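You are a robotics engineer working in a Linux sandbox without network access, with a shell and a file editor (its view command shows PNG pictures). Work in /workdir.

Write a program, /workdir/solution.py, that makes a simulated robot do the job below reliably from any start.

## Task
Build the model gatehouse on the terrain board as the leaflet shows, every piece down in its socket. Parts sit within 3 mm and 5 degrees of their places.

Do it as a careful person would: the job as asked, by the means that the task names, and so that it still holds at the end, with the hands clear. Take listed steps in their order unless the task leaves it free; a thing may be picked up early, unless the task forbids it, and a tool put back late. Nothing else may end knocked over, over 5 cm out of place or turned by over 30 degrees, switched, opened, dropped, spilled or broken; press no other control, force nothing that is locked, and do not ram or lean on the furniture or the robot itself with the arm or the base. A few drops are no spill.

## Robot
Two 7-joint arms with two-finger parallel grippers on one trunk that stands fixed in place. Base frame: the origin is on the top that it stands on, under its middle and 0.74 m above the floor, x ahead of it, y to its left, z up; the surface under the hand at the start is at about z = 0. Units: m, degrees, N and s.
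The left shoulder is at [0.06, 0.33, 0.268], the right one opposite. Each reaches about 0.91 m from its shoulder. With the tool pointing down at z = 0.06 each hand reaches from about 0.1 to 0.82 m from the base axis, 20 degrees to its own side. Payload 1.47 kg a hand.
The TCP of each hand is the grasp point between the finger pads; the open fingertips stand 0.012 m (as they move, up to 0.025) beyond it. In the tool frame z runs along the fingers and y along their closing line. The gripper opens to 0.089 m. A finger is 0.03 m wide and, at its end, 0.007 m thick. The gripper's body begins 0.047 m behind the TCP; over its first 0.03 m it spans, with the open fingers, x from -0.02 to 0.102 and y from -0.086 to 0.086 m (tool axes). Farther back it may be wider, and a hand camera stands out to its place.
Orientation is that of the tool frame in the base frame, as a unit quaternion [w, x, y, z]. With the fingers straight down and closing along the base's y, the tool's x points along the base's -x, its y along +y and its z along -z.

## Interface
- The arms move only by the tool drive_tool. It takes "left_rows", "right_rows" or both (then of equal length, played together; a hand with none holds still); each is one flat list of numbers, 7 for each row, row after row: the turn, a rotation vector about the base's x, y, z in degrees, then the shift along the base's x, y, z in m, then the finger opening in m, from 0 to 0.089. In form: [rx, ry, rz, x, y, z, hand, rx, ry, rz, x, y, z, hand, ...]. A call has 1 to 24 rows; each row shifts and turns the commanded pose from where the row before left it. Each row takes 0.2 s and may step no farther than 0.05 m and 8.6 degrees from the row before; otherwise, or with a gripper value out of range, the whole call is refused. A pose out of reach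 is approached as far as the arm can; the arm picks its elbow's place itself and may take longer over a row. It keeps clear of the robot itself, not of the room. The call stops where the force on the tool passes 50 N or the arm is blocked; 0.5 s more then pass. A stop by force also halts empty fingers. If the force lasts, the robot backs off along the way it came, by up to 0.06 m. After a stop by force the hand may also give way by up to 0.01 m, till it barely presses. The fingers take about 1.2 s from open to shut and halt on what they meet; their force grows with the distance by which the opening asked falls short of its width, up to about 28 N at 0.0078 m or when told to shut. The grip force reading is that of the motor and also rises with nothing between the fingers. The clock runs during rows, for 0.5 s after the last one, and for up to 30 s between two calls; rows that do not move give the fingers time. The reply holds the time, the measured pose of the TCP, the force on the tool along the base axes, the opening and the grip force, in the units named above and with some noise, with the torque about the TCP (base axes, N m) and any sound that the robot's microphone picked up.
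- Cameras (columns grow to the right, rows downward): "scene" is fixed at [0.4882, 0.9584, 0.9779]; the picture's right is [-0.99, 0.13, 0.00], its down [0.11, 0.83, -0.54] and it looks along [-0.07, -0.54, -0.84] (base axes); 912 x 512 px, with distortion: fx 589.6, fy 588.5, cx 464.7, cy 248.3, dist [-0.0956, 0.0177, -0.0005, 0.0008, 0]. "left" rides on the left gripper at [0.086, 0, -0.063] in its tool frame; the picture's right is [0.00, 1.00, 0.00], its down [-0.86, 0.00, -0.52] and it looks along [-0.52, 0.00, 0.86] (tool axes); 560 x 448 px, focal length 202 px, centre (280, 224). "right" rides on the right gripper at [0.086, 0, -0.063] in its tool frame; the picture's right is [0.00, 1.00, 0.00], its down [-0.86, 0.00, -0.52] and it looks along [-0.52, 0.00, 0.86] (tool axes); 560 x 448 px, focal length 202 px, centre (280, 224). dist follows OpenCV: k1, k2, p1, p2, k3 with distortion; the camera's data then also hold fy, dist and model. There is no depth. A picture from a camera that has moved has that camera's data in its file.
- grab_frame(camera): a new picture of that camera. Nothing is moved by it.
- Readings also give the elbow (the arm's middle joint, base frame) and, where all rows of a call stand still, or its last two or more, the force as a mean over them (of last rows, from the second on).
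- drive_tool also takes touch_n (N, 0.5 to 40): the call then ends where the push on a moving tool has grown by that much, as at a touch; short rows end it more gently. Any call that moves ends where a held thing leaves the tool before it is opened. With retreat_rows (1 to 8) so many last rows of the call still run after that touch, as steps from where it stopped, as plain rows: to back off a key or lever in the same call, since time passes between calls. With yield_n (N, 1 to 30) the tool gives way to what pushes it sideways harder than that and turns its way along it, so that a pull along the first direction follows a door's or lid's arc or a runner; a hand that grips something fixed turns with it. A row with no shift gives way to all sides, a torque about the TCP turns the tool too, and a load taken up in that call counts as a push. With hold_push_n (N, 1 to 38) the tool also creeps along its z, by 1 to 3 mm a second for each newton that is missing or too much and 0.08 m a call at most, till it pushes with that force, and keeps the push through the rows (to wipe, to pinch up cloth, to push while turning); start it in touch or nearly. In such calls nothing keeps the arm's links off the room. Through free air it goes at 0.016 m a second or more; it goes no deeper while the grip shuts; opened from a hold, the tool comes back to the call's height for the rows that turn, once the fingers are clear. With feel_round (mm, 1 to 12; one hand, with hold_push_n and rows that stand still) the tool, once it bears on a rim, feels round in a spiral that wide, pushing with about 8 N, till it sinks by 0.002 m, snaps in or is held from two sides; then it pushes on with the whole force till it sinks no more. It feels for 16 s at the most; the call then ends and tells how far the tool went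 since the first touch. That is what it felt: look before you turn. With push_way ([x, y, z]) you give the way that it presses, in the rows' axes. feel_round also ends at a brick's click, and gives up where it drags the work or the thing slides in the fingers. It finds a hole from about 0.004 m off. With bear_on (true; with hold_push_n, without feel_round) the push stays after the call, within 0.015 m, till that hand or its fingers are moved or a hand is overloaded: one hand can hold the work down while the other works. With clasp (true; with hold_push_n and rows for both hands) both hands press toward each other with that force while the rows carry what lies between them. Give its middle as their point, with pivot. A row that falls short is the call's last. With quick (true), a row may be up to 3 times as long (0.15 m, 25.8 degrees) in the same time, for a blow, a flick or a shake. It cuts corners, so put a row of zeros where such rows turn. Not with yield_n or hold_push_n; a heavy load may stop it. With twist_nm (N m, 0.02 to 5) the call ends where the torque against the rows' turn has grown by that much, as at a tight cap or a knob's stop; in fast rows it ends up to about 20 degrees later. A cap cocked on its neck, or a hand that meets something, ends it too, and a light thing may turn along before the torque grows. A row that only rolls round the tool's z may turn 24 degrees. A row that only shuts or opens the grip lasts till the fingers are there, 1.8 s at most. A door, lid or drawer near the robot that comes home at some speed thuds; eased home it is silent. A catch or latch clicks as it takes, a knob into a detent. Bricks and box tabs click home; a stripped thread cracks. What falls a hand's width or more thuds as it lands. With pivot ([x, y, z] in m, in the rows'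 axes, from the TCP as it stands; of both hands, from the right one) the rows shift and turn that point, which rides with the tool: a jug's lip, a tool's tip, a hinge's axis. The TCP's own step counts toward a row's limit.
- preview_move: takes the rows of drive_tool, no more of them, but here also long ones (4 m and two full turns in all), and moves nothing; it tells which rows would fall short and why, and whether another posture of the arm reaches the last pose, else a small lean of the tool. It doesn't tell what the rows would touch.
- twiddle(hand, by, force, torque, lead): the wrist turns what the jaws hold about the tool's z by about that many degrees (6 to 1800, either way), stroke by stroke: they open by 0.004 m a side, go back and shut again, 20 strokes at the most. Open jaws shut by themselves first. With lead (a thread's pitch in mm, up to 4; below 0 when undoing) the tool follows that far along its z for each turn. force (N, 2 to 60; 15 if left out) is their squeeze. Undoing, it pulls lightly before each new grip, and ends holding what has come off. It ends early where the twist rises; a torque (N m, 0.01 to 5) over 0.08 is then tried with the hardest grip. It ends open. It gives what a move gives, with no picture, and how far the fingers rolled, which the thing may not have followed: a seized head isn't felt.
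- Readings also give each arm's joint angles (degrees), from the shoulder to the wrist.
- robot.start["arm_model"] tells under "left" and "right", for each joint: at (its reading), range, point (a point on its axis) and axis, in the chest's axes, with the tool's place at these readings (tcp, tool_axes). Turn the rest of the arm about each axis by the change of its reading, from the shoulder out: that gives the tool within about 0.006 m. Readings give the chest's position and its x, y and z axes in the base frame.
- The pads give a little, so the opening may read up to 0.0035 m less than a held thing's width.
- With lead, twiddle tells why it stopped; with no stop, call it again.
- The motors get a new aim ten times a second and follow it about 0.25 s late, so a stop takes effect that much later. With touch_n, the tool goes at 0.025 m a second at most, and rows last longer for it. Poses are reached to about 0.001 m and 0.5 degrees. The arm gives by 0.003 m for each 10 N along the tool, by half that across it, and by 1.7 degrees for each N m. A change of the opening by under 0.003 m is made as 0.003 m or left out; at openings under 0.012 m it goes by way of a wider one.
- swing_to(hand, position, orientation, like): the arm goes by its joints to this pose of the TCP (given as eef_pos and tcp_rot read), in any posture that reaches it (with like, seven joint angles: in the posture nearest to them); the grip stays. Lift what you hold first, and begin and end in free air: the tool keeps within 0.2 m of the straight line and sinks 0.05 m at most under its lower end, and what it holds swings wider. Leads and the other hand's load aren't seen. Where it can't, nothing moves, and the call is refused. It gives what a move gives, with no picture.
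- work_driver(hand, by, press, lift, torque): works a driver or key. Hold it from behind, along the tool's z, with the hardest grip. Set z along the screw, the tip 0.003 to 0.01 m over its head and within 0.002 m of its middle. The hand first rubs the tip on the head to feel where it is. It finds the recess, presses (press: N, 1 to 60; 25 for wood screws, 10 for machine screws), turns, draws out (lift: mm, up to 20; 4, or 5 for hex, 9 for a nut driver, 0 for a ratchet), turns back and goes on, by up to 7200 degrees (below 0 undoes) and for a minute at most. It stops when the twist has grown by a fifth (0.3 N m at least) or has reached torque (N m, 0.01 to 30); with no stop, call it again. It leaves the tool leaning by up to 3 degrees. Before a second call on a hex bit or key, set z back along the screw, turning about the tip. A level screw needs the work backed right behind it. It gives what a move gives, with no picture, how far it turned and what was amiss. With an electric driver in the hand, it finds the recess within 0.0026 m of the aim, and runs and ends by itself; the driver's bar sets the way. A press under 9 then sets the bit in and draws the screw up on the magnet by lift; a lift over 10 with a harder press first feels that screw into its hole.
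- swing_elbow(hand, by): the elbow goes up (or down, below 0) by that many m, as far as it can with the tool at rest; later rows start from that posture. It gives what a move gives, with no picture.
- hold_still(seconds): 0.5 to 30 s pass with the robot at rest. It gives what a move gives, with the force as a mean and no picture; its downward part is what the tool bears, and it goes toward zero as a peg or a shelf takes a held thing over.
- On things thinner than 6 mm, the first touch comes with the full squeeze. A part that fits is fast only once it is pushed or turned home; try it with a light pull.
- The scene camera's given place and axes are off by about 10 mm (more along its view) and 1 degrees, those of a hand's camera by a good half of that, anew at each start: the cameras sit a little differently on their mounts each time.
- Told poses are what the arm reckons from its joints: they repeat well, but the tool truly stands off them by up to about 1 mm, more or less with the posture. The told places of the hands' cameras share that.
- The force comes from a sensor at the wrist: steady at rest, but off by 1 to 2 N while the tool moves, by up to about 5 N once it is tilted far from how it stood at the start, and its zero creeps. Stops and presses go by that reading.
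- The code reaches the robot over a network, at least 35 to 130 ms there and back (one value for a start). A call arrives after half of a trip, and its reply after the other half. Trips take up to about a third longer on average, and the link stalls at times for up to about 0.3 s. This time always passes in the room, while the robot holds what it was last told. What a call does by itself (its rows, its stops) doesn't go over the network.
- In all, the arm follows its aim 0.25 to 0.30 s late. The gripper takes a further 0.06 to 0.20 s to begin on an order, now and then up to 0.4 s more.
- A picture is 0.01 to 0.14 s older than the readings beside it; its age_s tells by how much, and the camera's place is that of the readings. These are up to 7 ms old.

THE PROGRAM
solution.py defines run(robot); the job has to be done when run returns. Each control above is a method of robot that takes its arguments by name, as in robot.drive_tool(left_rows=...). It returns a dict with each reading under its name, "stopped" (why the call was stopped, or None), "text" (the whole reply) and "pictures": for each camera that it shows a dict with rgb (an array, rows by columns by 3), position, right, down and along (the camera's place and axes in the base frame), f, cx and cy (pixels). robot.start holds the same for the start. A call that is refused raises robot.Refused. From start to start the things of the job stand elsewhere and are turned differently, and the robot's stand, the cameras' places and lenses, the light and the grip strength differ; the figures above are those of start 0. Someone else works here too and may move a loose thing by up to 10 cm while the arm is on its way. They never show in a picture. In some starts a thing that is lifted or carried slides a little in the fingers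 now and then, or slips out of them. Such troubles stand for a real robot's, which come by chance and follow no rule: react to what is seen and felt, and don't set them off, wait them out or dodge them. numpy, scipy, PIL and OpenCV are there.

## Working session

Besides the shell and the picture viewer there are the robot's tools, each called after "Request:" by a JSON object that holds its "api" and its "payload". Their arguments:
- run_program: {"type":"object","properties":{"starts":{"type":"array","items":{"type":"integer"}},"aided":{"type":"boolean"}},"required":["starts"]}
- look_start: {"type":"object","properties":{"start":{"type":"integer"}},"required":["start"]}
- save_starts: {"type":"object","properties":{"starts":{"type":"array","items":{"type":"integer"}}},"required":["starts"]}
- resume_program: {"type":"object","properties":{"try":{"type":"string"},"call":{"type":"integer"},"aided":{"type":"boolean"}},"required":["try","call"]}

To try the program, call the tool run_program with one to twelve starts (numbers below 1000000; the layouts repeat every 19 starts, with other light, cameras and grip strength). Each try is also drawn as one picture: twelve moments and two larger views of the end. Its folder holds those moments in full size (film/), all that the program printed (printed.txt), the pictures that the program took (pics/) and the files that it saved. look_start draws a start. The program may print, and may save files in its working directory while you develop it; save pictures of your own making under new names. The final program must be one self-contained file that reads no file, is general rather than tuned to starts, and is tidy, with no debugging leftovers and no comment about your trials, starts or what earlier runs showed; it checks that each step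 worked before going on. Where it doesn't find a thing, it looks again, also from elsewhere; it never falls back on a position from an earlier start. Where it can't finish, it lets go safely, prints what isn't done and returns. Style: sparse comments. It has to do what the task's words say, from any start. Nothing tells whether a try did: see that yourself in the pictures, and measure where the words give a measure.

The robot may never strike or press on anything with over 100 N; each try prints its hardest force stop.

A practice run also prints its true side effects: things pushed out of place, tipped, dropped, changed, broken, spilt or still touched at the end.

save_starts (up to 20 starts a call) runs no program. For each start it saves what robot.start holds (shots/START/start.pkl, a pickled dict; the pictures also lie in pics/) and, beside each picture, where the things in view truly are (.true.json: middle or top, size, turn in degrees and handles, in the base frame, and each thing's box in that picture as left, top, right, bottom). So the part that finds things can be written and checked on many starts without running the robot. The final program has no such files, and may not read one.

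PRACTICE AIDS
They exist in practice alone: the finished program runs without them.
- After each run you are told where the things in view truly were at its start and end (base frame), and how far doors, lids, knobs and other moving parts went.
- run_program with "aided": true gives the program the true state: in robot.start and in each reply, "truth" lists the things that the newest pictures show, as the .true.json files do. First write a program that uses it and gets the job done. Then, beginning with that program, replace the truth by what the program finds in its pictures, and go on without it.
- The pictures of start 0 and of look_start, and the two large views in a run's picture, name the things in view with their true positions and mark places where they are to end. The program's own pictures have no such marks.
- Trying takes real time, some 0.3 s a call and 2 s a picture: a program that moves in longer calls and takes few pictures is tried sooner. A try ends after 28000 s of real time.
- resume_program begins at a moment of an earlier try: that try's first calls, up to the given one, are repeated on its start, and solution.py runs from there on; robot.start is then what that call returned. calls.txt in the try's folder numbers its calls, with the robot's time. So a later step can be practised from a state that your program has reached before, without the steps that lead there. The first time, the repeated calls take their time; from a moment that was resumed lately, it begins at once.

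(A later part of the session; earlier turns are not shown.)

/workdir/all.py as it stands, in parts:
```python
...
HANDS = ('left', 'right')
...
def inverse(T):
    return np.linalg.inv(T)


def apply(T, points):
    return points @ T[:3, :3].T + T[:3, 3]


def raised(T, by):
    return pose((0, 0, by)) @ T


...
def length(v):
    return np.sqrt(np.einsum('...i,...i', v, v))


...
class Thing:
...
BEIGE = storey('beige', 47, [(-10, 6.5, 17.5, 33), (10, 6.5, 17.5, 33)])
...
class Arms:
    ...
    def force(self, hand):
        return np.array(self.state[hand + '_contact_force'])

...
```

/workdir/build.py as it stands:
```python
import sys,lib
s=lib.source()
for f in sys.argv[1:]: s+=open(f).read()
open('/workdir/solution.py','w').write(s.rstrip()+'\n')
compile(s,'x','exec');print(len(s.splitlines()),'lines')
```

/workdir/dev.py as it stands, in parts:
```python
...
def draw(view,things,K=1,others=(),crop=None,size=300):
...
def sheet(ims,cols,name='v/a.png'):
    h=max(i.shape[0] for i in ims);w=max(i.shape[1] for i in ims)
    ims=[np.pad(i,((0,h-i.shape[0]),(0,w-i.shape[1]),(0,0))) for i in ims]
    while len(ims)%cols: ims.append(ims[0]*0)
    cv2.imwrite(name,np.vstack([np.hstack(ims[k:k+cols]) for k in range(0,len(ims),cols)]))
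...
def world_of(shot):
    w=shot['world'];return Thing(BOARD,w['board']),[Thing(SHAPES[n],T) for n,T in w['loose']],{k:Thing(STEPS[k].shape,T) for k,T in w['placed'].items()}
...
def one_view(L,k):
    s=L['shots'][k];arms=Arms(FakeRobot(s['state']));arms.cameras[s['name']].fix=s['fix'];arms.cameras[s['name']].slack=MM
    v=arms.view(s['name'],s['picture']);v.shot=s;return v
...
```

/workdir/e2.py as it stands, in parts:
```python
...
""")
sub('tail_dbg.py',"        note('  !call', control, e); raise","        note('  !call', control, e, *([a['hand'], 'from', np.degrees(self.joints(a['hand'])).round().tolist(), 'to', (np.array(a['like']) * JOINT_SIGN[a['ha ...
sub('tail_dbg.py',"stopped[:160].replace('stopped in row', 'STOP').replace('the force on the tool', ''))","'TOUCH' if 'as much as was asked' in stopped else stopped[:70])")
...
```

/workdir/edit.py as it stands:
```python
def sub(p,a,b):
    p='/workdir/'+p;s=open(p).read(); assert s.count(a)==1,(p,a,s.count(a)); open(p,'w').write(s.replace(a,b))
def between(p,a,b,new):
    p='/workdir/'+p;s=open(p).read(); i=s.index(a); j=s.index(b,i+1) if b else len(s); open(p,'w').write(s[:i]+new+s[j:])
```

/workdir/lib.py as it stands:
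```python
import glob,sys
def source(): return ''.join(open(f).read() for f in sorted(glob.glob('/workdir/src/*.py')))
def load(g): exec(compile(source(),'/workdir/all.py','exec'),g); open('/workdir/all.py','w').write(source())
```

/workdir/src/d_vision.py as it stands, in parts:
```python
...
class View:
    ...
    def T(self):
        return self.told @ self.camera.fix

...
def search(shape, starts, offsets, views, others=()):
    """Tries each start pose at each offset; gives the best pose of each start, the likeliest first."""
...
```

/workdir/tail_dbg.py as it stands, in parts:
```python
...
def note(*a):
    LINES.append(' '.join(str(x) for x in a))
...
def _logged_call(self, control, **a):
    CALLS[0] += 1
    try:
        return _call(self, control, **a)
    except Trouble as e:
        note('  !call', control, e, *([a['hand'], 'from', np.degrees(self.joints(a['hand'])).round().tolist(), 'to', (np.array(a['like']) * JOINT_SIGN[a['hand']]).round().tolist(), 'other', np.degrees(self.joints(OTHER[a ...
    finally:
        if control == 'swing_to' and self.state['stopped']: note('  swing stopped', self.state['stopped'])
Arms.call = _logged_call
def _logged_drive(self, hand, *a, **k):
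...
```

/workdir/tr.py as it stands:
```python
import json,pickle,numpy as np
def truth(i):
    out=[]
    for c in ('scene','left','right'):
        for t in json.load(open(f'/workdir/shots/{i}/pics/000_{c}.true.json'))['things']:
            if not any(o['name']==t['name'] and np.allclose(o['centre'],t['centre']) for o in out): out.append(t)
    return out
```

```bash
cd /workdir && sed -n 262,400p runs/034_start39/notes.txt | grep -v "model moved" | cut -c1-190
```

```text
  held kept [0.0, -0.2, 0.5] [-0.0, 0.0, -0.1] ev [0.89, 0.88] true-fit [-0.7, 0.8, -0.9] zspan 0.0
  drive [0.0, -0.1, 41.5] miss [-0.8, 0.4, 0.1] [-0.1, 0.0, 0.0] F [0.0, 0.2, -0.1] w 64.4 
  picture 89 left
  seated 9 True views 1 merit 0.86
STEP 10 beige storey t=631 right cost 1.4 at [0.05, 0.18, 0.02] grasp [-5.9, 0.0, 39.5] z [0.26, -0.0, -0.97] final True
  picture 90 right
  sees beige storey True [0.1, 0.0, 0.0] 0.6 0.84
  drive [-1.4, -1.9, -40.7] miss [-0.1, -0.3, -0.5] [-0.2, 0.0, -0.0] F [-0.3, -0.1, 0.2] w 70.4 
  picture 91 right
  sees beige storey True [0.1, 0.2, 0.0] -0.6 0.82
  drive [9.9, 10.2, -51.2] miss [-0.4, 0.5, -0.2] [-0.3, 0.2, 0.0] F [-0.4, -0.1, 0.7] w 70.4 
  drive [0.0, 0.0, 110.0] miss [-0.2, 0.2, 0.3] [0.0, 0.0, 0.0] F [-0.2, -0.2, -0.1] w 52.0 
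  picture 92 right
  held kept [-0.2, -0.0, -0.4] [-0.0, 0.3, 0.1] ev [0.76, 0.96] true-fit [0.1, -0.2, -0.3] zspan -0.0
  drive [1.0, 0.7, -17.9] miss [0.0, -0.1, 0.3] [0.2, -0.1, -0.0] F [-0.3, -0.2, 0.3] w 52.0 
  picture 93 right
  held kept [-0.2, 0.5, -0.4] [-0.0, 0.3, 0.0] ev [0.79, 0.96] true-fit [0.2, -0.5, -0.0] zspan 1.0
  drive [0.3, -0.2, -14.4] miss [0.0, 0.4, 2.4] [-0.1, 0.1, 0.2] F [-0.2, -0.1, 1.0] w 52.0 TOUCH
  picture 94 right
  held SLID [2.6, 0.2, -6.8] [0.0, -6.8, -0.2] ev [0.9, 0.95] true-fit [-0.1, -0.5, 0.4] zspan 6.0
  RIM lower 0.0
  drive [0.0, 0.0, 6.5] miss [0.5, 0.1, 0.2] [0.1, -0.2, 0.1] F [-0.9, 0.2, 2.2] w 52.0 
  picture 95 right
  held kept [0.1, 0.2, 0.4] [0.1, -0.2, -0.0] ev [0.88, 0.94] true-fit [-0.5, -0.6, 0.8] zspan 6.0
  drive [0.0, 0.0, 0.0] miss [0.1, 0.0, -0.1] [-0.1, -0.0, -0.0] F [-0.8, 0.1, 3.1] w 52.0 
  picture 96 right
  held kept [0.1, -0.0, 0.3] [0.0, -0.2, -0.0] ev [0.88, 0.94] true-fit [-0.5, -0.4, 0.8] zspan 6.0
  drive [0.0, 0.0, 0.1] miss [0.1, 0.0, -0.1] [0.0, 0.0, 0.0] F [-0.7, 0.0, 3.0] w 52.0 
  picture 97 right
  held kept [0.1, -0.0, 0.3] [0.1, -0.2, 0.0] ev [0.89, 0.94] true-fit [-0.4, -0.3, 0.8] zspan 6.0
  drive [1.6, 3.0, -13.9] miss [0.3, -1.6, 15.1] [2.8, -2.9, 0.2] F [-0.5, -0.2, 1.6] w 52.0 TOUCH
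  picture 98 right
  held kept [0.1, 0.2, 0.4] [0.0, -0.2, -0.1] ev [0.89, 0.95] true-fit [-0.6, -1.1, 0.7] zspan 4.0
  RIM lower 6.3
  drive [0.0, 0.0, 4.7] miss [-0.2, -0.2, 0.2] [0.0, 0.0, 0.0] F [-0.2, 0.1, 0.3] w 52.0 
  picture 99 right
  held SLID [6.2, 0.5, -6.9] [0.0, -0.3, -0.0] ev [0.86, 0.94] true-fit [0.6, -0.7, -0.0] zspan 4.0
  drive [-0.6, 1.0, -5.6] miss [0.4, 0.7, 2.3] [0.2, -0.2, -0.0] F [-0.1, -0.8, 3.8] w 52.0 
  picture 100 right
  held kept [-0.0, -0.3, -0.0] [0.0, -0.0, 0.1] ev [0.84, 0.94] true-fit [0.2, -1.0, -0.4] zspan 0.0
  drive [-0.6, -0.9, -16.5] miss [0.7, 1.3, 16.6] [0.2, -0.2, -0.2] F [-0.7, -0.2, 1.5] w 52.0 TOUCH
  picture 101 right
  held kept [-0.0, -0.0, -0.2] [-0.0, -0.0, 0.1] ev [0.85, 0.94] true-fit [-0.1, -0.8, -0.3] zspan 0.0
  drive [0.5, 0.2, -2.2] miss [-0.8, -0.8, 2.1] [0.1, 0.2, 0.0] F [-0.6, 0.0, 3.6] w 52.0 
  picture 102 right
  held kept [-0.0, -0.1, -0.0] [0.0, -0.1, 0.0] ev [0.84, 0.94] true-fit [0.5, -0.5, 0.3] zspan 0.0
  drive [1.5, 1.6, -16.2] miss [-0.3, -0.0, 16.5] [-0.2, 0.2, -0.1] F [-0.6, 0.0, 1.7] w 52.0 TOUCH
  picture 103 right
  held kept [0.1, -0.1, -0.0] [-0.0, -0.1, 0.1] ev [0.85, 0.94] true-fit [0.8, -1.2, -0.6] zspan 0.0
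  drive [-0.3, -0.3, -2.3] miss [0.1, -0.0, 2.0] [-0.0, -0.0, 0.4] F [-0.2, -0.3, 3.2] w 52.0 
  picture 104 right
  held kept [0.0, -0.1, -0.2] [0.0, -0.2, 0.1] ev [0.84, 0.94] true-fit [0.9, -1.1, 0.4] zspan 0.0
  drive [-1.1, -0.9, -16.3] miss [0.1, -0.0, 16.4] [0.0, 0.0, 0.1] F [-0.7, -0.2, 1.5] w 52.0 TOUCH
  picture 105 right
  held kept [0.1, -0.5, 0.1] [-0.0, -0.1, 0.2] ev [0.84, 0.94] true-fit [0.5, -0.2, 0.1] zspan 0.0
  RIM lower 6.5
  drive [0.0, 0.0, 4.7] miss [-0.9, -1.1, -0.4] [0.0, 0.0, 0.0] F [-0.5, -0.2, 0.4] w 52.0 
  picture 106 right
  held SLID [6.5, -0.2, -7.4] [-0.0, -0.1, 0.1] ev [0.84, 0.95] true-fit [-0.2, -0.9, -0.4] zspan 0.0
  drive [2.3, 3.3, -6.3] miss [-0.3, -0.9, 2.1] [0.0, 0.1, -0.0] F [-0.5, -0.2, 0.9] w 52.0 TOUCH
  drive [0.0, 0.0, 10.0] miss [0.0, 1.3, 0.6] [0.0, 0.0, 0.0] F [-0.3, 0.0, 0.1] w 52.0 
  picture 107 right
  held kept [-0.1, -0.0, -0.3] [0.0, 0.0, -0.0] ev [0.82, 0.95] true-fit [0.4, -1.2, 0.2] zspan 1.0
  drive [0.3, -0.5, -12.6] miss [-0.2, 0.6, 2.4] [0.0, 0.1, 0.1] F [-0.4, -0.2, 1.2] w 52.0 TOUCH
  drive [0.0, 0.0, 10.0] miss [0.3, -0.4, -0.4] [0.0, 0.0, 0.0] F [-0.3, 0.0, 0.1] w 52.0 
  picture 108 right
  held kept [-0.0, 0.1, -0.1] [-0.0, 0.0, -0.0] ev [0.82, 0.94] true-fit [0.6, -1.0, 0.2] zspan -0.0
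  drive [-0.9, 0.2, -26.0] miss [0.7, 0.6, 16.5] [0.0, 0.1, 0.1] F [-0.7, -0.1, 1.3] w 52.0 TOUCH
  picture 109 right
  held kept [0.0, -0.0, -0.1] [0.0, -0.0, -0.0] ev [0.85, 0.94] true-fit [0.1, -0.8, -0.2] zspan 0.0
  drive [0.1, -0.9, -2.2] miss [0.1, 0.3, 2.1] [0.0, -0.4, 0.2] F [-0.4, -0.4, 3.6] w 52.0 
  picture 110 right
  held kept [0.0, 0.0, 0.0] [-0.0, 0.0, 0.0] ev [0.84, 0.94] true-fit [0.5, -1.0, -0.5] zspan 0.0
  drive [0.6, -1.1, -16.2] miss [-0.4, 0.5, 16.1] [0.1, -0.2, -0.2] F [-1.0, 0.2, 1.5] w 52.0 TOUCH
  picture 111 right
  held kept [-0.0, -0.1, -0.0] [-0.0, 0.1, -0.0] ev [0.85, 0.95] true-fit [0.1, -0.4, -0.3] zspan 0.0
  drive [0.1, 1.6, -2.4] miss [0.4, -0.8, 2.2] [-0.2, -0.0, 0.3] F [-0.3, -0.5, 3.8] w 52.0 
  picture 112 right
  held kept [0.1, 0.0, 0.1] [0.0, -0.0, -0.0] ev [0.84, 0.94] true-fit [0.1, -1.0, -0.7] zspan 0.0
  drive [0.6, 1.6, -16.1] miss [0.5, -0.5, 16.1] [0.2, -0.2, 0.1] F [-0.5, -0.1, 1.4] w 52.0 TOUCH
  picture 113 right
  held kept [0.0, 0.0, -0.2] [0.0, -0.0, 0.0] ev [0.84, 0.94] true-fit [1.0, -0.9, -0.4] zspan 0.0
  drive [-1.7, -0.8, -2.5] miss [-1.1, 0.1, 2.2] [-0.1, 0.3, -0.1] F [-0.1, -0.3, 3.3] w 52.0 
  picture 114 right
  held kept [-0.1, -0.3, -0.4] [0.1, 0.1, 0.0] ev [0.86, 0.95] true-fit [-0.1, -0.7, -0.3] zspan 0.0
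  drive [-0.7, -0.9, -16.1] miss [-0.3, 0.0, 15.9] [0.1, 0.1, -0.3] F [-0.3, 0.1, 1.2] w 52.0 TOUCH
  picture 115 right
  held kept [0.1, -0.0, -0.1] [0.0, -0.2, -0.0] ev [0.84, 0.94] true-fit [0.1, -1.0, 0.2] zspan 0.0
  RIM lower 6.5
! place Trouble the beige storey does not go into its socket
  drive [0.0, 0.0, 20.0] miss [-0.4, -1.1, -0.5] [-0.4, 0.2, 0.5] F [-0.4, -0.1, 0.3] w 52.0 
! set_down Trouble there is no clear way
! put_aside Trouble there is no clear way
  picture 116 right
  held SLID [6.3, -0.2, -7.2] [0.0, -0.5, -0.0] ev [0.82, 0.86] true-fit [1.0, -0.8, -0.1] zspan 7.0
  drive [-1.8, 1.8, -91.0] miss [0.1, 0.3, -0.6] [-0.1, -0.2, -0.1] F [-0.3, -0.1, 0.1] w 52.0 
  picture 117 right
  held kept [0.1, -0.2, 0.1] [-0.0, -0.1, -0.0] ev [0.78, 0.88] true-fit [0.7, -0.2, -0.8] zspan -0.0
  drive [-0.3, -0.4, -32.8] miss [0.0, 0.6, 7.7] [-0.0, -0.1, -0.1] F [-0.3, 0.0, 1.0] w 52.0 TOUCH
  drive [3.6, -3.7, 102.9] miss [0.2, -0.5, 0.2] [0.0, 0.0, 0.0] F [-0.5, -0.4, 0.3] w 60.0 
  picture 118 right
  sees beige storey True [0.4, 0.2, 0.0] -0.2 0.83
  done set_down
  done put_aside
  picture 119 right
  picture 120 right
  seated 0 True views 2 merit 0.64
  seated 1 True views 2 merit 0.80
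  seated 2 True views 2 merit 0.80
  seated 3 True views 2 merit 0.72
  seated 4 True views 2 merit 0.81
```

```bash
cd /workdir && export OMP_NUM_THREADS=1 && cat > t55.py <<'E'
from dev import *
L=pickle.load(open('runs/034_start39/log.pkl','rb'));ims=[]
for k in list(range(84,102))+[106,115,119,120]:
    s=L['shots'][k];B,loose,placed=world_of(s);Bi=inverse(B.T)
    tt=[(t['name'][:5],(apply(Bi,np.array(t['centre']))*1000).round(1).tolist(),np.round(np.array(t['foot_top_z'])*1000).tolist(),round((t['yaw']-np.degrees(np.arctan2(B.T[1,0],B.T[0,0]))+45)%90-45,1)) for t in s['truth'] if 'storey' in t['name'] and abs(apply(Bi,np.array(t['centre']))[0]-.068)<.03 and abs(apply(Bi,np.array(t['centre']))[1])<.05]
    print(k,s['name'],sorted(tt,key=lambda t:t[1][2]))
    if k in (93,94,95,98,100,119):
        v=one_view(L,k);h=[Thing(BEIGE,s['held_fit'])] if 'held_fit' in s else []
        ims.append(draw(v,h+[placed[8]],others=[B,*[x for n,x in placed.items() if n!=8]],crop=Thing(BEIGE,raised(placed[8].T,.02)@np.diag([1.5,1.5,1.5,1])),size=440))
sheet(ims,3)
E
python3 t55.py;  sed -n 400,470p runs/034_start39/notes.txt | grep -v "model moved" | cut -c1-190; grep -n -i "force" runs/034_start39/notes.txt
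```

```text
84 left [('grey ', [68.0, -7.8, 44.2], [15.0, 72.0], np.float64(0.3)), ('beige', [67.2, -8.5, 89.2], [65.0, 112.0], np.float64(0.3))]
85 left [('grey ', [68.0, -7.8, 44.2], [15.0, 72.0], np.float64(0.3)), ('beige', [67.2, -8.5, 89.2], [65.0, 112.0], np.float64(0.3))]
86 left [('grey ', [68.0, -7.8, 44.2], [15.0, 72.0], np.float64(0.3)), ('beige', [67.2, -8.5, 89.2], [65.0, 112.0], np.float64(0.3))]
87 left [('grey ', [67.0, -8.2, 44.2], [15.0, 72.0], np.float64(0.3)), ('beige', [66.2, -9.0, 89.2], [65.0, 112.0], np.float64(0.3))]
88 left [('grey ', [67.0, -8.3, 44.2], [15.0, 72.0], np.float64(0.3)), ('beige', [66.2, -9.0, 89.2], [65.0, 112.0], np.float64(0.3))]
89 left [('grey ', [66.9, -8.4, 44.2], [15.0, 72.0], np.float64(0.3)), ('beige', [66.1, -9.1, 89.2], [65.0, 112.0], np.float64(0.3))]
90 right [('grey ', [66.7, -8.3, 44.2], [15.0, 72.0], np.float64(0.3)), ('beige', [65.9, -9.0, 89.2], [65.0, 112.0], np.float64(0.3))]
91 right [('grey ', [66.7, -8.3, 44.2], [15.0, 72.0], np.float64(0.3)), ('beige', [65.9, -9.0, 89.2], [65.0, 112.0], np.float64(0.3))]
92 right [('grey ', [66.7, -8.3, 44.2], [15.0, 72.0], np.float64(0.3)), ('beige', [65.9, -9.0, 89.2], [65.0, 112.0], np.float64(0.3)), ('beige', [68.0, -9.8, 159.2], [135.0, 182.0], np.float64(0.3))]
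93 right [('grey ', [68.0, -8.5, 44.2], [15.0, 72.0], np.float64(0.2)), ('beige', [67.2, -9.3, 89.2], [65.0, 112.0], np.float64(0.2)), ('beige', [67.9, -10.0, 141.2], [117.0, 165.0], np.float64(0.2))]
94 right [('grey ', [68.4, -9.8, 44.2], [15.0, 72.0], np.float64(0.3)), ('beige', [66.2, -9.1, 94.2], [68.0, 120.0], np.float64(0.3)), ('beige', [70.4, -9.1, 134.2], [107.0, 160.0], np.float64(0.3))]
95 right [('grey ', [68.2, -9.5, 44.2], [15.0, 72.0], np.float64(0.3)), ('beige', [67.4, -8.8, 93.2], [65.0, 120.0], np.float64(0.3)), ('beige', [69.5, -8.1, 140.2], [114.0, 167.0], np.float64(0.3))]
96 right [('grey ', [68.1, -9.6, 44.2], [15.0, 72.0], np.float64(0.2)), ('beige', [67.3, -8.9, 93.2], [65.0, 120.0], np.float64(0.2)), ('beige', [69.4, -8.3, 140.2], [114.0, 167.0], np.float64(0.2))]
97 right [('grey ', [68.0, -9.7, 44.2], [15.0, 72.0], np.float64(0.2)), ('beige', [67.2, -9.0, 93.2], [65.0, 120.0], np.float64(0.2)), ('beige', [69.3, -8.3, 140.2], [114.0, 167.0], np.float64(0.2))]
98 right [('grey ', [67.9, -9.7, 44.2], [15.0, 72.0], np.float64(0.2)), ('beige', [67.1, -9.0, 93.2], [66.0, 120.0], np.float64(0.2)), ('beige', [67.1, -7.6, 141.2], [116.0, 167.0], np.float64(0.2))]
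99 right [('grey ', [68.1, -9.6, 44.2], [15.0, 72.0], np.float64(0.3)), ('beige', [68.0, -8.2, 93.2], [65.0, 120.0], np.float64(0.3)), ('beige', [67.9, -8.2, 146.2], [121.0, 172.0], np.float64(0.3))]
100 right [('grey ', [68.0, -9.1, 44.2], [15.0, 72.0], np.float64(0.2)), ('beige', [67.2, -8.4, 93.2], [65.0, 120.0], np.float64(0.2)), ('beige', [67.2, -8.4, 143.2], [119.0, 166.0], np.float64(0.2))]
101 right [('grey ', [67.8, -9.6, 44.2], [15.0, 72.0], np.float64(0.2)), ('beige', [67.7, -9.6, 92.2], [65.0, 120.0], np.float64(0.2)), ('beige', [67.6, -9.6, 143.2], [119.0, 166.0], np.float64(0.2))]
106 right [('grey ', [68.0, -9.5, 44.2], [15.0, 72.0], np.float64(0.4)), ('beige', [68.0, -9.5, 92.2], [65.0, 120.0], np.float64(-0.6)), ('beige', [71.4, -8.8, 147.2], [123.0, 170.0], np.float64(0.4))]
115 right [('grey ', [68.3, -9.0, 44.2], [15.0, 72.0], np.float64(-0.5)), ('beige', [68.9, -9.7, 92.2], [65.0, 120.0], np.float64(-0.5)), ('beige', [70.3, -9.7, 142.2], [119.0, 166.0], np.float64(-0.5))]
119 right [('grey ', [67.8, -9.0, 44.2], [15.0, 72.0], np.float64(-0.5)), ('beige', [68.4, -9.8, 92.2], [65.0, 120.0], np.float64(-0.5))]
120 right [('grey ', [67.4, -9.5, 44.2], [15.0, 72.0], np.float64(-0.7)), ('beige', [68.0, -10.2, 92.2], [65.0, 120.0], np.float64(-0.7))]
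  seated 4 True views 2 merit 0.81
  seated 8 False views 2 merit 0.54
  seated 9 True views 2 merit 0.85
  picture 121 right
  seated 7 True views 2 merit 0.77
  seated 8 False views 3 merit 0.50
  picture 122 right
  seated 8 False views 4 merit 0.52
  picture 123 right
  seated 6 True views 2 merit 0.64
  seated 8 False views 5 merit 0.54
  picture 124 right
  seated 8 False views 6 merit 0.51
  picture 125 right
  seated 8 False views 7 merit 0.51
  seated 8 False views 7 merit 0.51
  done inspect
  picture 126 right
  picture 127 right
  picture 128 right
  picture 129 right
  study beige storey [0.207, 0.121, 0.024] -> 0.27 [0.173, 0.107, 0.024] cpu 145
  picture 130 right
  picture 131 right
  picture 132 right
  study beige storey [0.288, 0.004, 0.024] -> 0.36 [0.286, -0.017, 0.024] cpu 154
  picture 133 right
  picture 134 right
  picture 135 right
  study beige storey [0.272, 0.126, 0.093] -> 0.83 [0.271, 0.126, 0.092] cpu 172
  FOUND beige storey [0.271, 0.126, 0.092] up [0.16, -0.0, 0.99]
STEP 8 beige storey t=904 right cost 0.9 at [0.27, 0.13, 0.09] grasp [0.0, 0.0, 36.2] z [0.0, 0.0, -1.0] final True
  picture 136 right
  sees beige storey True [0.0, -0.3, 0.0] 0.4 0.85
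  drive [-1.2, -1.9, -0.7] miss [-0.2, 0.2, -0.4] [0.0, 0.0, -0.0] F [-0.5, 0.2, 0.8] w 70.0 
  picture 137 right
  sees beige storey True [0.4, 0.0, 0.0] -0.0 0.84
  drive [6.3, 5.0, -50.7] miss [-0.4, -0.0, -0.1] [-0.0, 0.1, 0.1] F [-0.5, 0.1, 0.5] w 70.0 
  drive [0.0, 0.0, 50.0] miss [-0.5, -0.4, 0.6] [-0.0, -0.0, 0.1] F [-0.7, 0.4, 0.2] w 52.0 
  picture 138 right
  held kept [-0.1, 0.1, -0.1] [0.0, 0.3, 0.0] ev [0.88, 0.94] true-fit [0.0, -1.2, 0.3] zspan 0.0
  drive [0.1, -0.6, -38.2] miss [-0.1, 0.4, 0.1] [-0.2, -0.0, 0.2] F [-0.6, 0.2, 0.3] w 52.0 
  picture 139 right
  held kept [-0.0, 0.3, -0.3] [0.0, 0.4, 0.0] ev [0.88, 0.94] true-fit [-0.1, -1.1, -0.3] zspan 0.0
  drive [0.2, -0.0, -14.5] miss [0.1, 0.5, 2.4] [-0.3, 0.1, 0.1] F [-0.5, 0.1, 1.0] w 52.0 TOUCH
  picture 140 right
  held kept [0.1, 0.1, -0.5] [-0.0, 0.0, 0.1] ev [0.87, 0.94] true-fit [-0.3, -0.4, -0.1] zspan 0.0
  drive [-0.4, -0.3, 51.5] miss [0.4, -0.1, 0.6] [0.3, -0.0, -0.1] F [-0.9, 0.1, 0.9] w 60.0 
  picture 141 right
  seated 8 True views 1 merit 0.88
STEP 10 beige storey t=947 right cost 1.2 at [0.05, 0.16, 0.02] grasp [-0.0, -1.9, 39.5] z [0.0, 0.26, -0.97] final True
  picture 142 right
  sees beige storey True [0.3, -0.2, 0.0] -0.0 0.83
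  drive [-1.9, -2.2, -40.6] miss [0.2, 0.0, 0.2] [-0.0, -0.2, 0.0] F [-0.6, 0.2, 0.8] w 70.0 
  picture 143 right
  sees beige storey True [-0.0, 0.2, 0.0] -0.5 0.82
  drive [9.7, 9.9, -52.8] miss [0.6, 0.1, -0.1] [0.0, -0.1, 0.0] F [-0.6, 0.3, 0.9] w 70.0 
  drive [0.0, 0.0, 110.0] miss [0.2, 0.3, -0.1] [0.0, 0.0, 0.0] F [-0.6, 0.3, 0.4] w 52.0 
  picture 144 right
  held kept [-0.1, -0.3, -0.2] [-0.0, 0.3, -0.1] ev [0.83, 0.95] true-fit [-0.0, 0.8, 0.0] zspan 1.0
  drive [0.2, -0.1, -18.5] miss [-0.6, -0.3, -0.0] [-0.1, 0.2, 0.1] F [-0.5, 0.1, 0.5] w 52.0 
```

View /workdir/v/a.png

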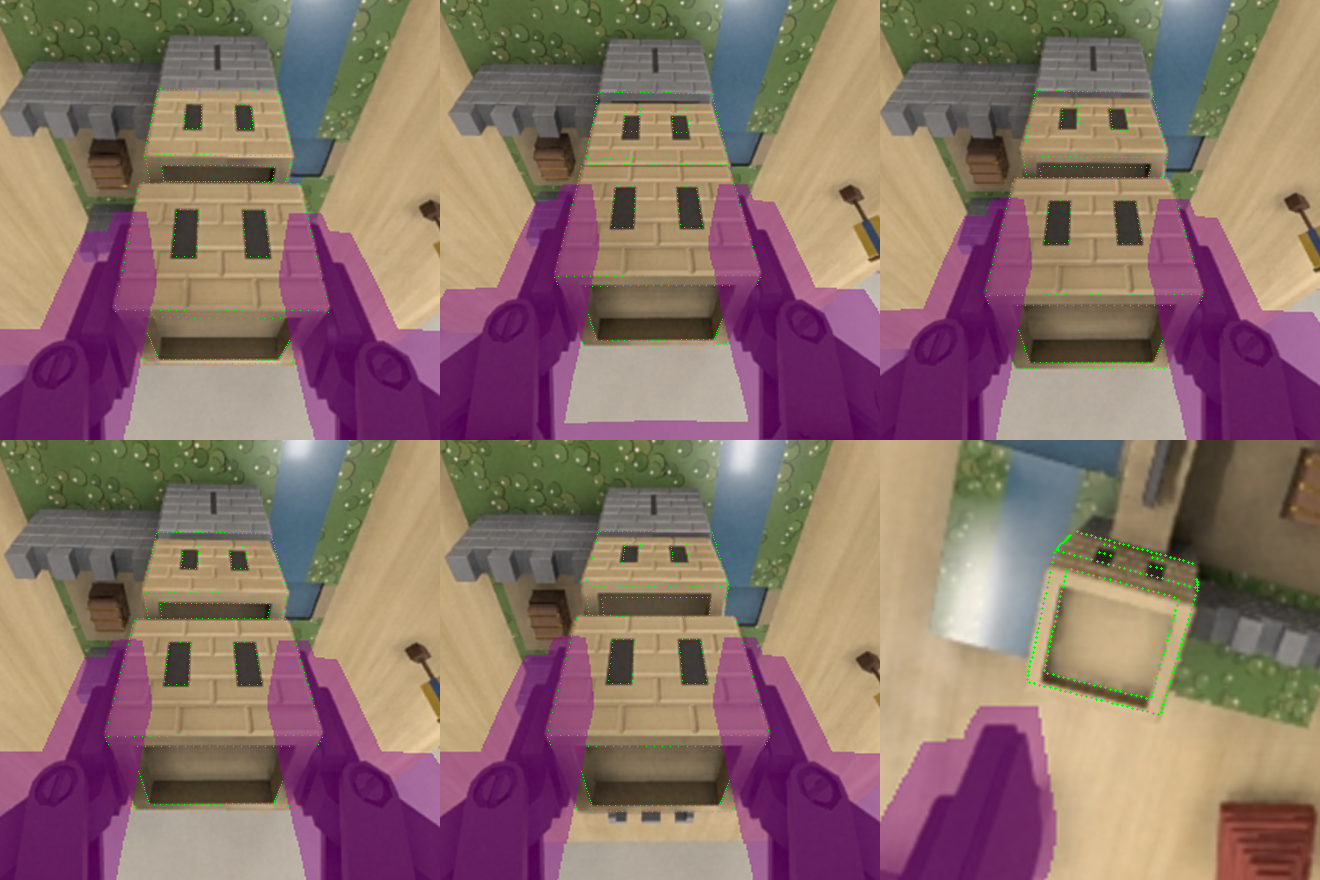

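```bash
cd /workdir && ls runs/034_start39; cat runs/034_start39/printed.txt; head -5 runs/034_start39/calls.txt; grep -n -i -v "as much as was asked" runs/034_start39/calls.txt | grep -i -e stop -e force | head; grep -n "F \[" runs/034_start39/notes.txt | python3 -c "
import sys,re
for l in sys.stdin:
    f=eval(re.search(r'F (\[.*?\])',l).group(1))
    if max(map(abs,f))>4.5: print(l[:200].rstrip())
"; grep -n -e '^!' -e '!call' -e 'swing' runs/034_start39/notes.txt
```

```text
calls.txt
film
film.png
log.pkl
notes.txt
pics
printed.txt
solution.py
Trouble: the beige storey does not go into its socket.
Trouble: there is no clear way.
All pieces are in their sockets.
rim hits 4 feels 1 slides 4 placed 14 views 172 calls 529 time 1149.5 real 1271 cpu 196 MB 405
1 1.1 s drive_tool
2 2.4 s swing_to
3 3.5 s hold_still
4 3.5 s grab_frame
5 5.5 s swing_to
377:! place Trouble the beige storey does not go into its socket
379:! set_down Trouble there is no clear way
380:! put_aside Trouble there is no clear way
```

```bash
cd /workdir && grep -n -B8 -A6 FEEL runs/034_start39/notes.txt | grep -v "model moved" | cut -c1-260; grep -n "drive" runs/034_start39/notes.txt | grep -v -e "TOUCH$" -e "[0-9] $" | cut -c1-220
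```

```text
91-  drive [-1.4, -0.1, -87.2] miss [0.3, 0.1, 0.0] [0.1, -0.2, -0.2] F [0.2, -0.3, -0.2] w 16.0 
92-  picture 44 left
93-  held kept [-0.0, -0.0, 0.2] [0.0, 0.1, -0.0] ev [0.87, 0.83] true-fit [1.5, -0.3, 0.1] zspan 0.0
95-  drive [-0.2, 0.5, -15.2] miss [0.1, 0.0, 8.3] [0.0, -0.2, -0.1] F [-0.4, -1.1, -0.6] w 16.0 TOUCH
96-  picture 45 left
97-  held kept [-0.0, 0.0, 0.2] [0.0, 0.0, -0.0] ev [0.86, 0.83] true-fit [1.1, -0.9, -0.5] zspan -0.0
99:  FEEL [-1.8, -0.2, 9.1] None
100-  picture 46 left
101-  held kept [0.0, -0.5, 0.0] [-0.0, -0.2, -0.1] ev [0.82, 0.84] true-fit [0.2, -0.3, -0.2] zspan 0.0
103-  drive [-0.0, 0.2, 84.5] miss [-0.7, 0.5, -4.2] [0.2, 0.4, -0.4] F [0.1, -0.4, -0.2] w 24.0 
104-  picture 47 left
```

```bash
cd /workdir && python3 - <<'E'
from edit import *
sub('tail_dbg.py',"""        if control == 'swing_to' and self.state['stopped']: note('  swing stopped', self.state['stopped'])
""","""        why = self.state['stopped']
        if why and (control == 'swing_to' or 'as much as was asked' not in why or 'force' in why): note('  STOPPED', control, sorted(a), why)
        for h in HANDS:
            if length(self.force(h)) > 12: note('  FORCE', h, control, sorted(a), self.force(h).round(1).tolist())
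""")
E
python3 build.py tail_dbg.py
```

```text
2144 lines
```

Request:
{"api": "run_program", "payload": {"starts": [44,46,47,50,51,52], "aided": true}}

```text
start 44: the program ran to its end; ended at 906 s after 555 calls; force stops 0; side effects: none; picture: runs/035_start44/film.png
truly, at the start (base frame, m): grey tower storey middle [0.149, 0.203, 0.029], turned 99.0 degrees; grey tower storey middle [0.5, -0.178, 0.029], turned -24.0 degrees; beige tower storey middle [0.422, 0.41, 0.024], turned -3.0 degrees; beige tower storey middle [0.092, -0.145, 0.024], turned -6.0 degrees; beige tower storey middle [0.106, -0.064, 0.024], turned -65.0 degrees; battlement middle [0.383, 0.286, 0.015], turned 42.0 degrees; yellow banner middle [0.278, 0.376, 0.039], turned -151.0 degrees; red roof middle [0.51, -0.341, 0.029], turned 49.0 degrees; gate arch middle [0.347, 0.499, 0.035], turned -96.0 degrees; portcullis middle [0.208, 0.3, 0.044], turned -56.0 degrees; curtain wall middle [0.503, 0.149, 0.027], turned -160.0 degrees; curtain wall middle [0.35, -0.35, 0.027], turned -81.0 degrees; wooden bridge middle [0.485, -0.037, 0.009], turned -9.0 degrees; treasure chest middle [0.355, -0.211, 0.014], turned -33.0 degrees; terrain board middle [0.315, 0.05, 0.011], turned -90.0 degrees; gatehouse leaflet middle [0.667, -0.021, 0.133], turned -91.0 degrees
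truly, at the end (base frame, m): grey tower storey middle [0.304, -0.018, 0.044], turned 90.0 degrees; grey tower storey middle [0.305, 0.118, 0.044], turned 90.0 degrees; beige tower storey middle [0.305, 0.117, 0.089], turned -90.0 degrees; beige tower storey middle [0.305, -0.018, 0.129], turned 0.0 degrees; beige tower storey middle [0.305, -0.018, 0.089], turned -90.0 degrees; battlement middle [0.305, 0.118, 0.12], turned -89.0 degrees; yellow banner middle [0.304, 0.118, 0.153], turned -89.0 degrees; red roof middle [0.305, -0.018, 0.174], turned -90.0 degrees; gate arch middle [0.305, 0.049, 0.05], turned -90.0 degrees; portcullis middle [0.306, 0.049, 0.062], turned 90.0 degrees; curtain wall middle [0.372, 0.118, 0.041], turned 90.0 degrees; curtain wall middle [0.373, -0.018, 0.041], turned 90.0 degrees; wooden bridge middle [0.253, 0.05, 0.027], turned -90.0 degrees; treasure chest middle [0.379, 0.05, 0.028], turned 90.0 degrees
All pieces are in their sockets.
rim hits 0 feels 2 slides 3 placed 14 views 134 calls 423 time 906.3 real 1015 cpu 125 MB 439

start 46: the program ran to its end; ended at 910 s after 534 calls; force stops 0; side effects: none; picture: runs/035_start46/film.png
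truly, at the start (base frame, m): grey tower storey middle [0.339, 0.254, 0.029], turned -39.0 degrees; grey tower storey middle [0.503, -0.036, 0.029], turned 146.0 degrees; beige tower storey middle [0.277, 0.537, 0.024], turned -118.0 degrees; beige tower storey middle [0.385, -0.268, 0.024], turned 1.0 degrees; beige tower storey middle [0.484, 0.074, 0.024], turned 24.0 degrees; battlement middle [0.499, 0.226, 0.015], turned 77.0 degrees; yellow banner middle [0.295, 0.396, 0.039], turned -55.0 degrees; red roof middle [0.357, -0.39, 0.029], turned -167.0 degrees; portcullis middle [0.156, 0.243, 0.044], turned -101.0 degrees; curtain wall middle [0.456, 0.401, 0.027], turned -116.0 degrees; curtain wall middle [0.509, -0.305, 0.027], turned 177.0 degrees; treasure chest middle [0.498, -0.161, 0.014], turned -58.0 degrees; gatehouse leaflet middle [0.669, 0.062, 0.133], turned -90.0 degrees; terrain board middle [0.315, 0.05, 0.011], turned -90.0 degrees; slotted block middle [0.157, 0.242, 0.012], turned -101.0 degrees
truly, at the end (base frame, m): grey tower storey middle [0.305, 0.118, 0.044], turned 91.0 degrees; grey tower storey middle [0.306, -0.019, 0.044], turned 90.0 degrees; beige tower storey middle [0.305, 0.118, 0.089], turned -179.0 degrees; beige tower storey middle [0.306, -0.02, 0.089], turned 0.0 degrees; beige tower storey middle [0.307, -0.02, 0.129], turned 90.0 degrees; battlement middle [0.304, 0.117, 0.12], turned -180.0 degrees; yellow banner middle [0.304, 0.117, 0.153], turned -90.0 degrees; red roof middle [0.307, -0.02, 0.174], turned -91.0 degrees; gate arch middle [0.305, 0.05, 0.05], turned -90.0 degrees; portcullis middle [0.305, 0.05, 0.062], turned -89.0 degrees; curtain wall middle [0.374, -0.018, 0.041], turned -90.0 degrees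; curtain wall middle [0.373, 0.118, 0.041], turned 90.0 degrees; wooden bridge middle [0.253, 0.049, 0.027], turned -89.0 degrees; treasure chest middle [0.38, 0.05, 0.028], turned 90.0 degrees
Trouble: the beige storey slipped out of the fingers.
All pieces are in their sockets.
rim hits 0 feels 2 slides 1 placed 14 views 131 calls 405 time 909.7 real 1037 cpu 132 MB 418

start 47: the program ran to its end; ended at 958 s after 567 calls; force stops 0; side effects: none; picture: runs/035_start47/film.png
truly, at the start (base frame, m): grey tower storey middle [0.246, 0.442, 0.029], turned 162.0 degrees; grey tower storey middle [0.557, 0.019, 0.029], turned -98.0 degrees; beige tower storey middle [0.5, 0.366, 0.024], turned 30.0 degrees; beige tower storey middle [0.414, -0.207, 0.024], turned -164.0 degrees; beige tower storey middle [0.244, 0.012, 0.024], turned -178.0 degrees; battlement middle [0.495, 0.616, 0.015], turned -73.0 degrees; yellow banner middle [0.191, 0.524, 0.039], turned 156.0 degrees; red roof middle [0.4, 0.047, 0.029], turned -108.0 degrees; gate arch middle [0.177, 0.631, 0.035], turned 114.0 degrees; portcullis middle [0.311, 0.562, 0.044], turned -72.0 degrees; curtain wall middle [0.092, 0.433, 0.027], turned 88.0 degrees; curtain wall middle [0.336, -0.138, 0.027], turned 162.0 degrees; wooden bridge middle [0.505, 0.205, 0.009], turned -149.0 degrees; treasure chest middle [0.473, 0.033, 0.014], turned -57.0 degrees; terrain board middle [0.315, 0.25, 0.011], turned -90.0 degrees; gatehouse leaflet middle [0.655, 0.292, 0.133], turned -89.0 degrees
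truly, at the end (base frame, m): grey tower storey middle [0.305, 0.182, 0.044], turned 90.0 degrees; grey tower storey middle [0.306, 0.318, 0.044], turned 0.0 degrees; beige tower storey middle [0.306, 0.317, 0.089], turned 0.0 degrees; beige tower storey middle [0.305, 0.181, 0.129], turned 90.0 degrees; beige tower storey middle [0.305, 0.181, 0.089], turned -180.0 degrees; battlement middle [0.306, 0.317, 0.12], turned -90.0 degrees; yellow banner middle [0.307, 0.317, 0.153], turned 90.0 degrees; red roof middle [0.305, 0.182, 0.174], turned 90.0 degrees; gate arch middle [0.305, 0.25, 0.05], turned 90.0 degrees; portcullis middle [0.306, 0.25, 0.062], turned -90.0 degrees; curtain wall middle [0.373, 0.182, 0.041], turned -90.0 degrees; curtain wall middle [0.373, 0.317, 0.041], turned -90.0 degrees; wooden bridge middle [0.253, 0.25, 0.027], turned -90.0 degrees; treasure chest middle [0.38, 0.25, 0.028], turned -90.0 degrees
Trouble: the bridge is not where it was.
All pieces are in their sockets.
rim hits 0 feels 0 slides 0 placed 14 views 135 calls 434 time 957.9 real 1025 cpu 138 MB 417

start 50: the program ran to its end; ended at 1195 s after 710 calls; force stops 0; side effects: none; picture: runs/035_start50/film.png
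truly, at the start (base frame, m): grey tower storey middle [0.348, 0.223, 0.029], turned -161.0 degrees; grey tower storey middle [0.48, -0.168, 0.029], turned 22.0 degrees; beige tower storey middle [0.206, 0.416, 0.024], turned 164.0 degrees; beige tower storey middle [0.229, -0.426, 0.024], turned 48.0 degrees; beige tower storey middle [0.441, -0.44, 0.024], turned -17.0 degrees; battlement middle [0.504, -0.007, 0.015], turned -44.0 degrees; yellow banner middle [0.212, 0.348, 0.039], turned 173.0 degrees; red roof middle [0.557, -0.309, 0.029], turned -27.0 degrees; gate arch middle [0.303, 0.353, 0.035], turned 44.0 degrees; portcullis middle [0.136, 0.129, 0.044], turned -106.0 degrees; curtain wall middle [0.189, 0.23, 0.027], turned -97.0 degrees; curtain wall middle [0.352, -0.513, 0.027], turned -21.0 degrees; wooden bridge middle [0.384, -0.244, 0.009], turned -66.0 degrees; treasure chest middle [0.324, -0.342, 0.014], turned 87.0 degrees; terrain board middle [0.315, -0.05, 0.011], turned -90.0 degrees; gatehouse leaflet middle [0.686, -0.031, 0.133], turned -82.0 degrees
truly, at the end (base frame, m): grey tower storey middle [0.305, -0.118, 0.044], turned -180.0 degrees; grey tower storey middle [0.305, 0.018, 0.044], turned 180.0 degrees; beige tower storey middle [0.304, -0.118, 0.129], turned 90.0 degrees; beige tower storey middle [0.304, -0.118, 0.089], turned -180.0 degrees; beige tower storey middle [0.306, 0.017, 0.089], turned 90.0 degrees; battlement middle [0.306, 0.017, 0.12], turned 180.0 degrees; yellow banner middle [0.306, 0.017, 0.153], turned 90.0 degrees; red roof middle [0.304, -0.117, 0.174], turned 1.0 degrees; gate arch middle [0.306, -0.05, 0.05], turned 90.0 degrees; portcullis middle [0.306, -0.05, 0.062], turned -90.0 degrees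; curtain wall middle [0.373, -0.118, 0.041], turned -90.0 degrees; curtain wall middle [0.373, 0.018, 0.041], turned 90.0 degrees; wooden bridge middle [0.252, -0.05, 0.027], turned 90.0 degrees; treasure chest middle [0.38, -0.051, 0.028], turned 90.0 degrees
Trouble: the gate arch slipped out of the fingers.
Trouble: the gate arch does not go into its socket.
Trouble: the grey storey slipped out of the fingers.
All pieces are in their sockets.
rim hits 9 feels 4 slides 13 placed 14 views 179 calls 533 time 1194.6 real 1264 cpu 191 MB 411

start 51: the program ran to its end; ended at 1221 s after 727 calls; force stops 0; side effects: none; picture: runs/035_start51/film.png
truly, at the start (base frame, m): grey tower storey middle [0.217, 0.328, 0.029], turned 95.0 degrees; grey tower storey middle [0.603, -0.338, 0.029], turned -108.0 degrees; beige tower storey middle [0.394, 0.133, 0.024], turned -41.0 degrees; beige tower storey middle [0.291, -0.355, 0.024], turned 101.0 degrees; beige tower storey middle [0.502, -0.087, 0.024], turned 125.0 degrees; battlement middle [0.376, 0.299, 0.015], turned 166.0 degrees; red roof middle [0.408, -0.363, 0.029], turned 11.0 degrees; gate arch middle [0.488, 0.026, 0.035], turned 86.0 degrees; portcullis middle [0.194, 0.146, 0.044], turned -84.0 degrees; curtain wall middle [0.279, 0.241, 0.027], turned -144.0 degrees; curtain wall middle [0.219, -0.392, 0.027], turned -4.0 degrees; wooden bridge middle [0.246, -0.244, 0.009], turned -114.0 degrees; treasure chest middle [0.529, -0.199, 0.014], turned -176.0 degrees; terrain board middle [0.315, -0.05, 0.011], turned -90.0 degrees; gatehouse leaflet middle [0.673, -0.039, 0.133], turned -93.0 degrees; slotted block middle [0.195, 0.146, 0.012], turned -84.0 degrees
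truly, at the end (base frame, m): grey tower storey middle [0.305, -0.118, 0.044], turned 90.0 degrees; grey tower storey middle [0.305, 0.018, 0.044], turned 0.0 degrees; beige tower storey middle [0.305, 0.018, 0.089], turned -90.0 degrees; beige tower storey middle [0.304, -0.118, 0.129], turned 0.0 degrees; beige tower storey middle [0.304, -0.118, 0.089], turned 90.0 degrees; battlement middle [0.305, 0.018, 0.12], turned 0.0 degrees; yellow banner middle [0.305, 0.018, 0.153], turned -90.0 degrees; red roof middle [0.304, -0.119, 0.174], turned 90.0 degrees; gate arch middle [0.305, -0.05, 0.05], turned -89.0 degrees; portcullis middle [0.306, -0.05, 0.062], turned -89.0 degrees; curtain wall middle [0.374, 0.017, 0.041], turned 90.0 degrees; curtain wall middle [0.373, -0.118, 0.041], turned 90.0 degrees; wooden bridge middle [0.253, -0.05, 0.027], turned -90.0 degrees; treasure chest middle [0.38, -0.05, 0.028], turned 90.0 degrees
Trouble: the bridge is not where it was.
Trouble: the fingers did not close on the bridge as they should.
Trouble: the bridge sits badly in the fingers.
Trouble: the bridge sits badly in the fingers.
Trouble: the bridge sits badly in the fingers.
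Trouble: the bridge sits badly in the fingers.
Trouble: the bridge sits badly in the fingers.
Trouble: the bridge sits badly in the fingers.
Trouble: the bridge sits badly in the fingers.
Trouble: the bridge sits badly in the fingers.
Trouble: the bridge sits badly in the fingers.
Trouble: the bridge sits badly in the fingers.
Trouble: the bridge sits badly in the fingers.
All pieces are in their sockets.
rim hits 1 feels 1 slides 3 placed 14 views 170 calls 559 time 1221.3 real 1310 cpu 186 MB 421

start 52: the program ran to its end; ended at 810 s after 503 calls; force stops 0; side effects: none; picture: runs/035_start52/film.png
truly, at the start (base frame, m): grey tower storey middle [0.144, 0.685, 0.029], turned -118.0 degrees; grey tower storey middle [0.192, -0.063, 0.029], turned -155.0 degrees; beige tower storey middle [0.464, 0.513, 0.024], turned -134.0 degrees; beige tower storey middle [0.443, -0.061, 0.024], turned -12.0 degrees; beige tower storey middle [0.505, 0.031, 0.024], turned -173.0 degrees; battlement middle [0.501, 0.127, 0.015], turned -156.0 degrees; yellow banner middle [0.332, 0.626, 0.039], turned 97.0 degrees; red roof middle [0.179, -0.186, 0.029], turned 94.0 degrees; gate arch middle [0.219, 0.427, 0.035], turned -148.0 degrees; portcullis middle [0.351, 0.508, 0.044], turned -71.0 degrees; curtain wall middle [0.191, 0.588, 0.027], turned -114.0 degrees; curtain wall middle [0.363, -0.078, 0.027], turned -44.0 degrees; wooden bridge middle [0.497, 0.315, 0.009], turned -44.0 degrees; treasure chest middle [0.368, -0.004, 0.014], turned 56.0 degrees; gatehouse leaflet middle [0.685, 0.162, 0.133], turned -86.0 degrees; terrain board middle [0.315, 0.25, 0.011], turned -90.0 degrees
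truly, at the end (base frame, m): grey tower storey middle [0.305, 0.181, 0.044], turned -180.0 degrees; grey tower storey middle [0.306, 0.317, 0.044], turned -90.0 degrees; beige tower storey middle [0.305, 0.317, 0.089], turned -180.0 degrees; beige tower storey middle [0.306, 0.18, 0.129], turned 180.0 degrees; beige tower storey middle [0.306, 0.181, 0.089], turned 180.0 degrees; battlement middle [0.306, 0.317, 0.12], turned -90.0 degrees; yellow banner middle [0.306, 0.317, 0.153], turned 91.0 degrees; red roof middle [0.306, 0.18, 0.174], turned 90.0 degrees; gate arch middle [0.306, 0.249, 0.05], turned 90.0 degrees; portcullis middle [0.306, 0.248, 0.062], turned -90.0 degrees; curtain wall middle [0.373, 0.181, 0.041], turned 90.0 degrees; curtain wall middle [0.373, 0.317, 0.041], turned 90.0 degrees; wooden bridge middle [0.253, 0.249, 0.027], turned 90.0 degrees; treasure chest middle [0.38, 0.25, 0.028], turned 90.0 degrees
All pieces are in their sockets.
rim hits 1 feels 2 slides 0 placed 14 views 123 calls 382 time 809.9 real 931 cpu 111 MB 415
```

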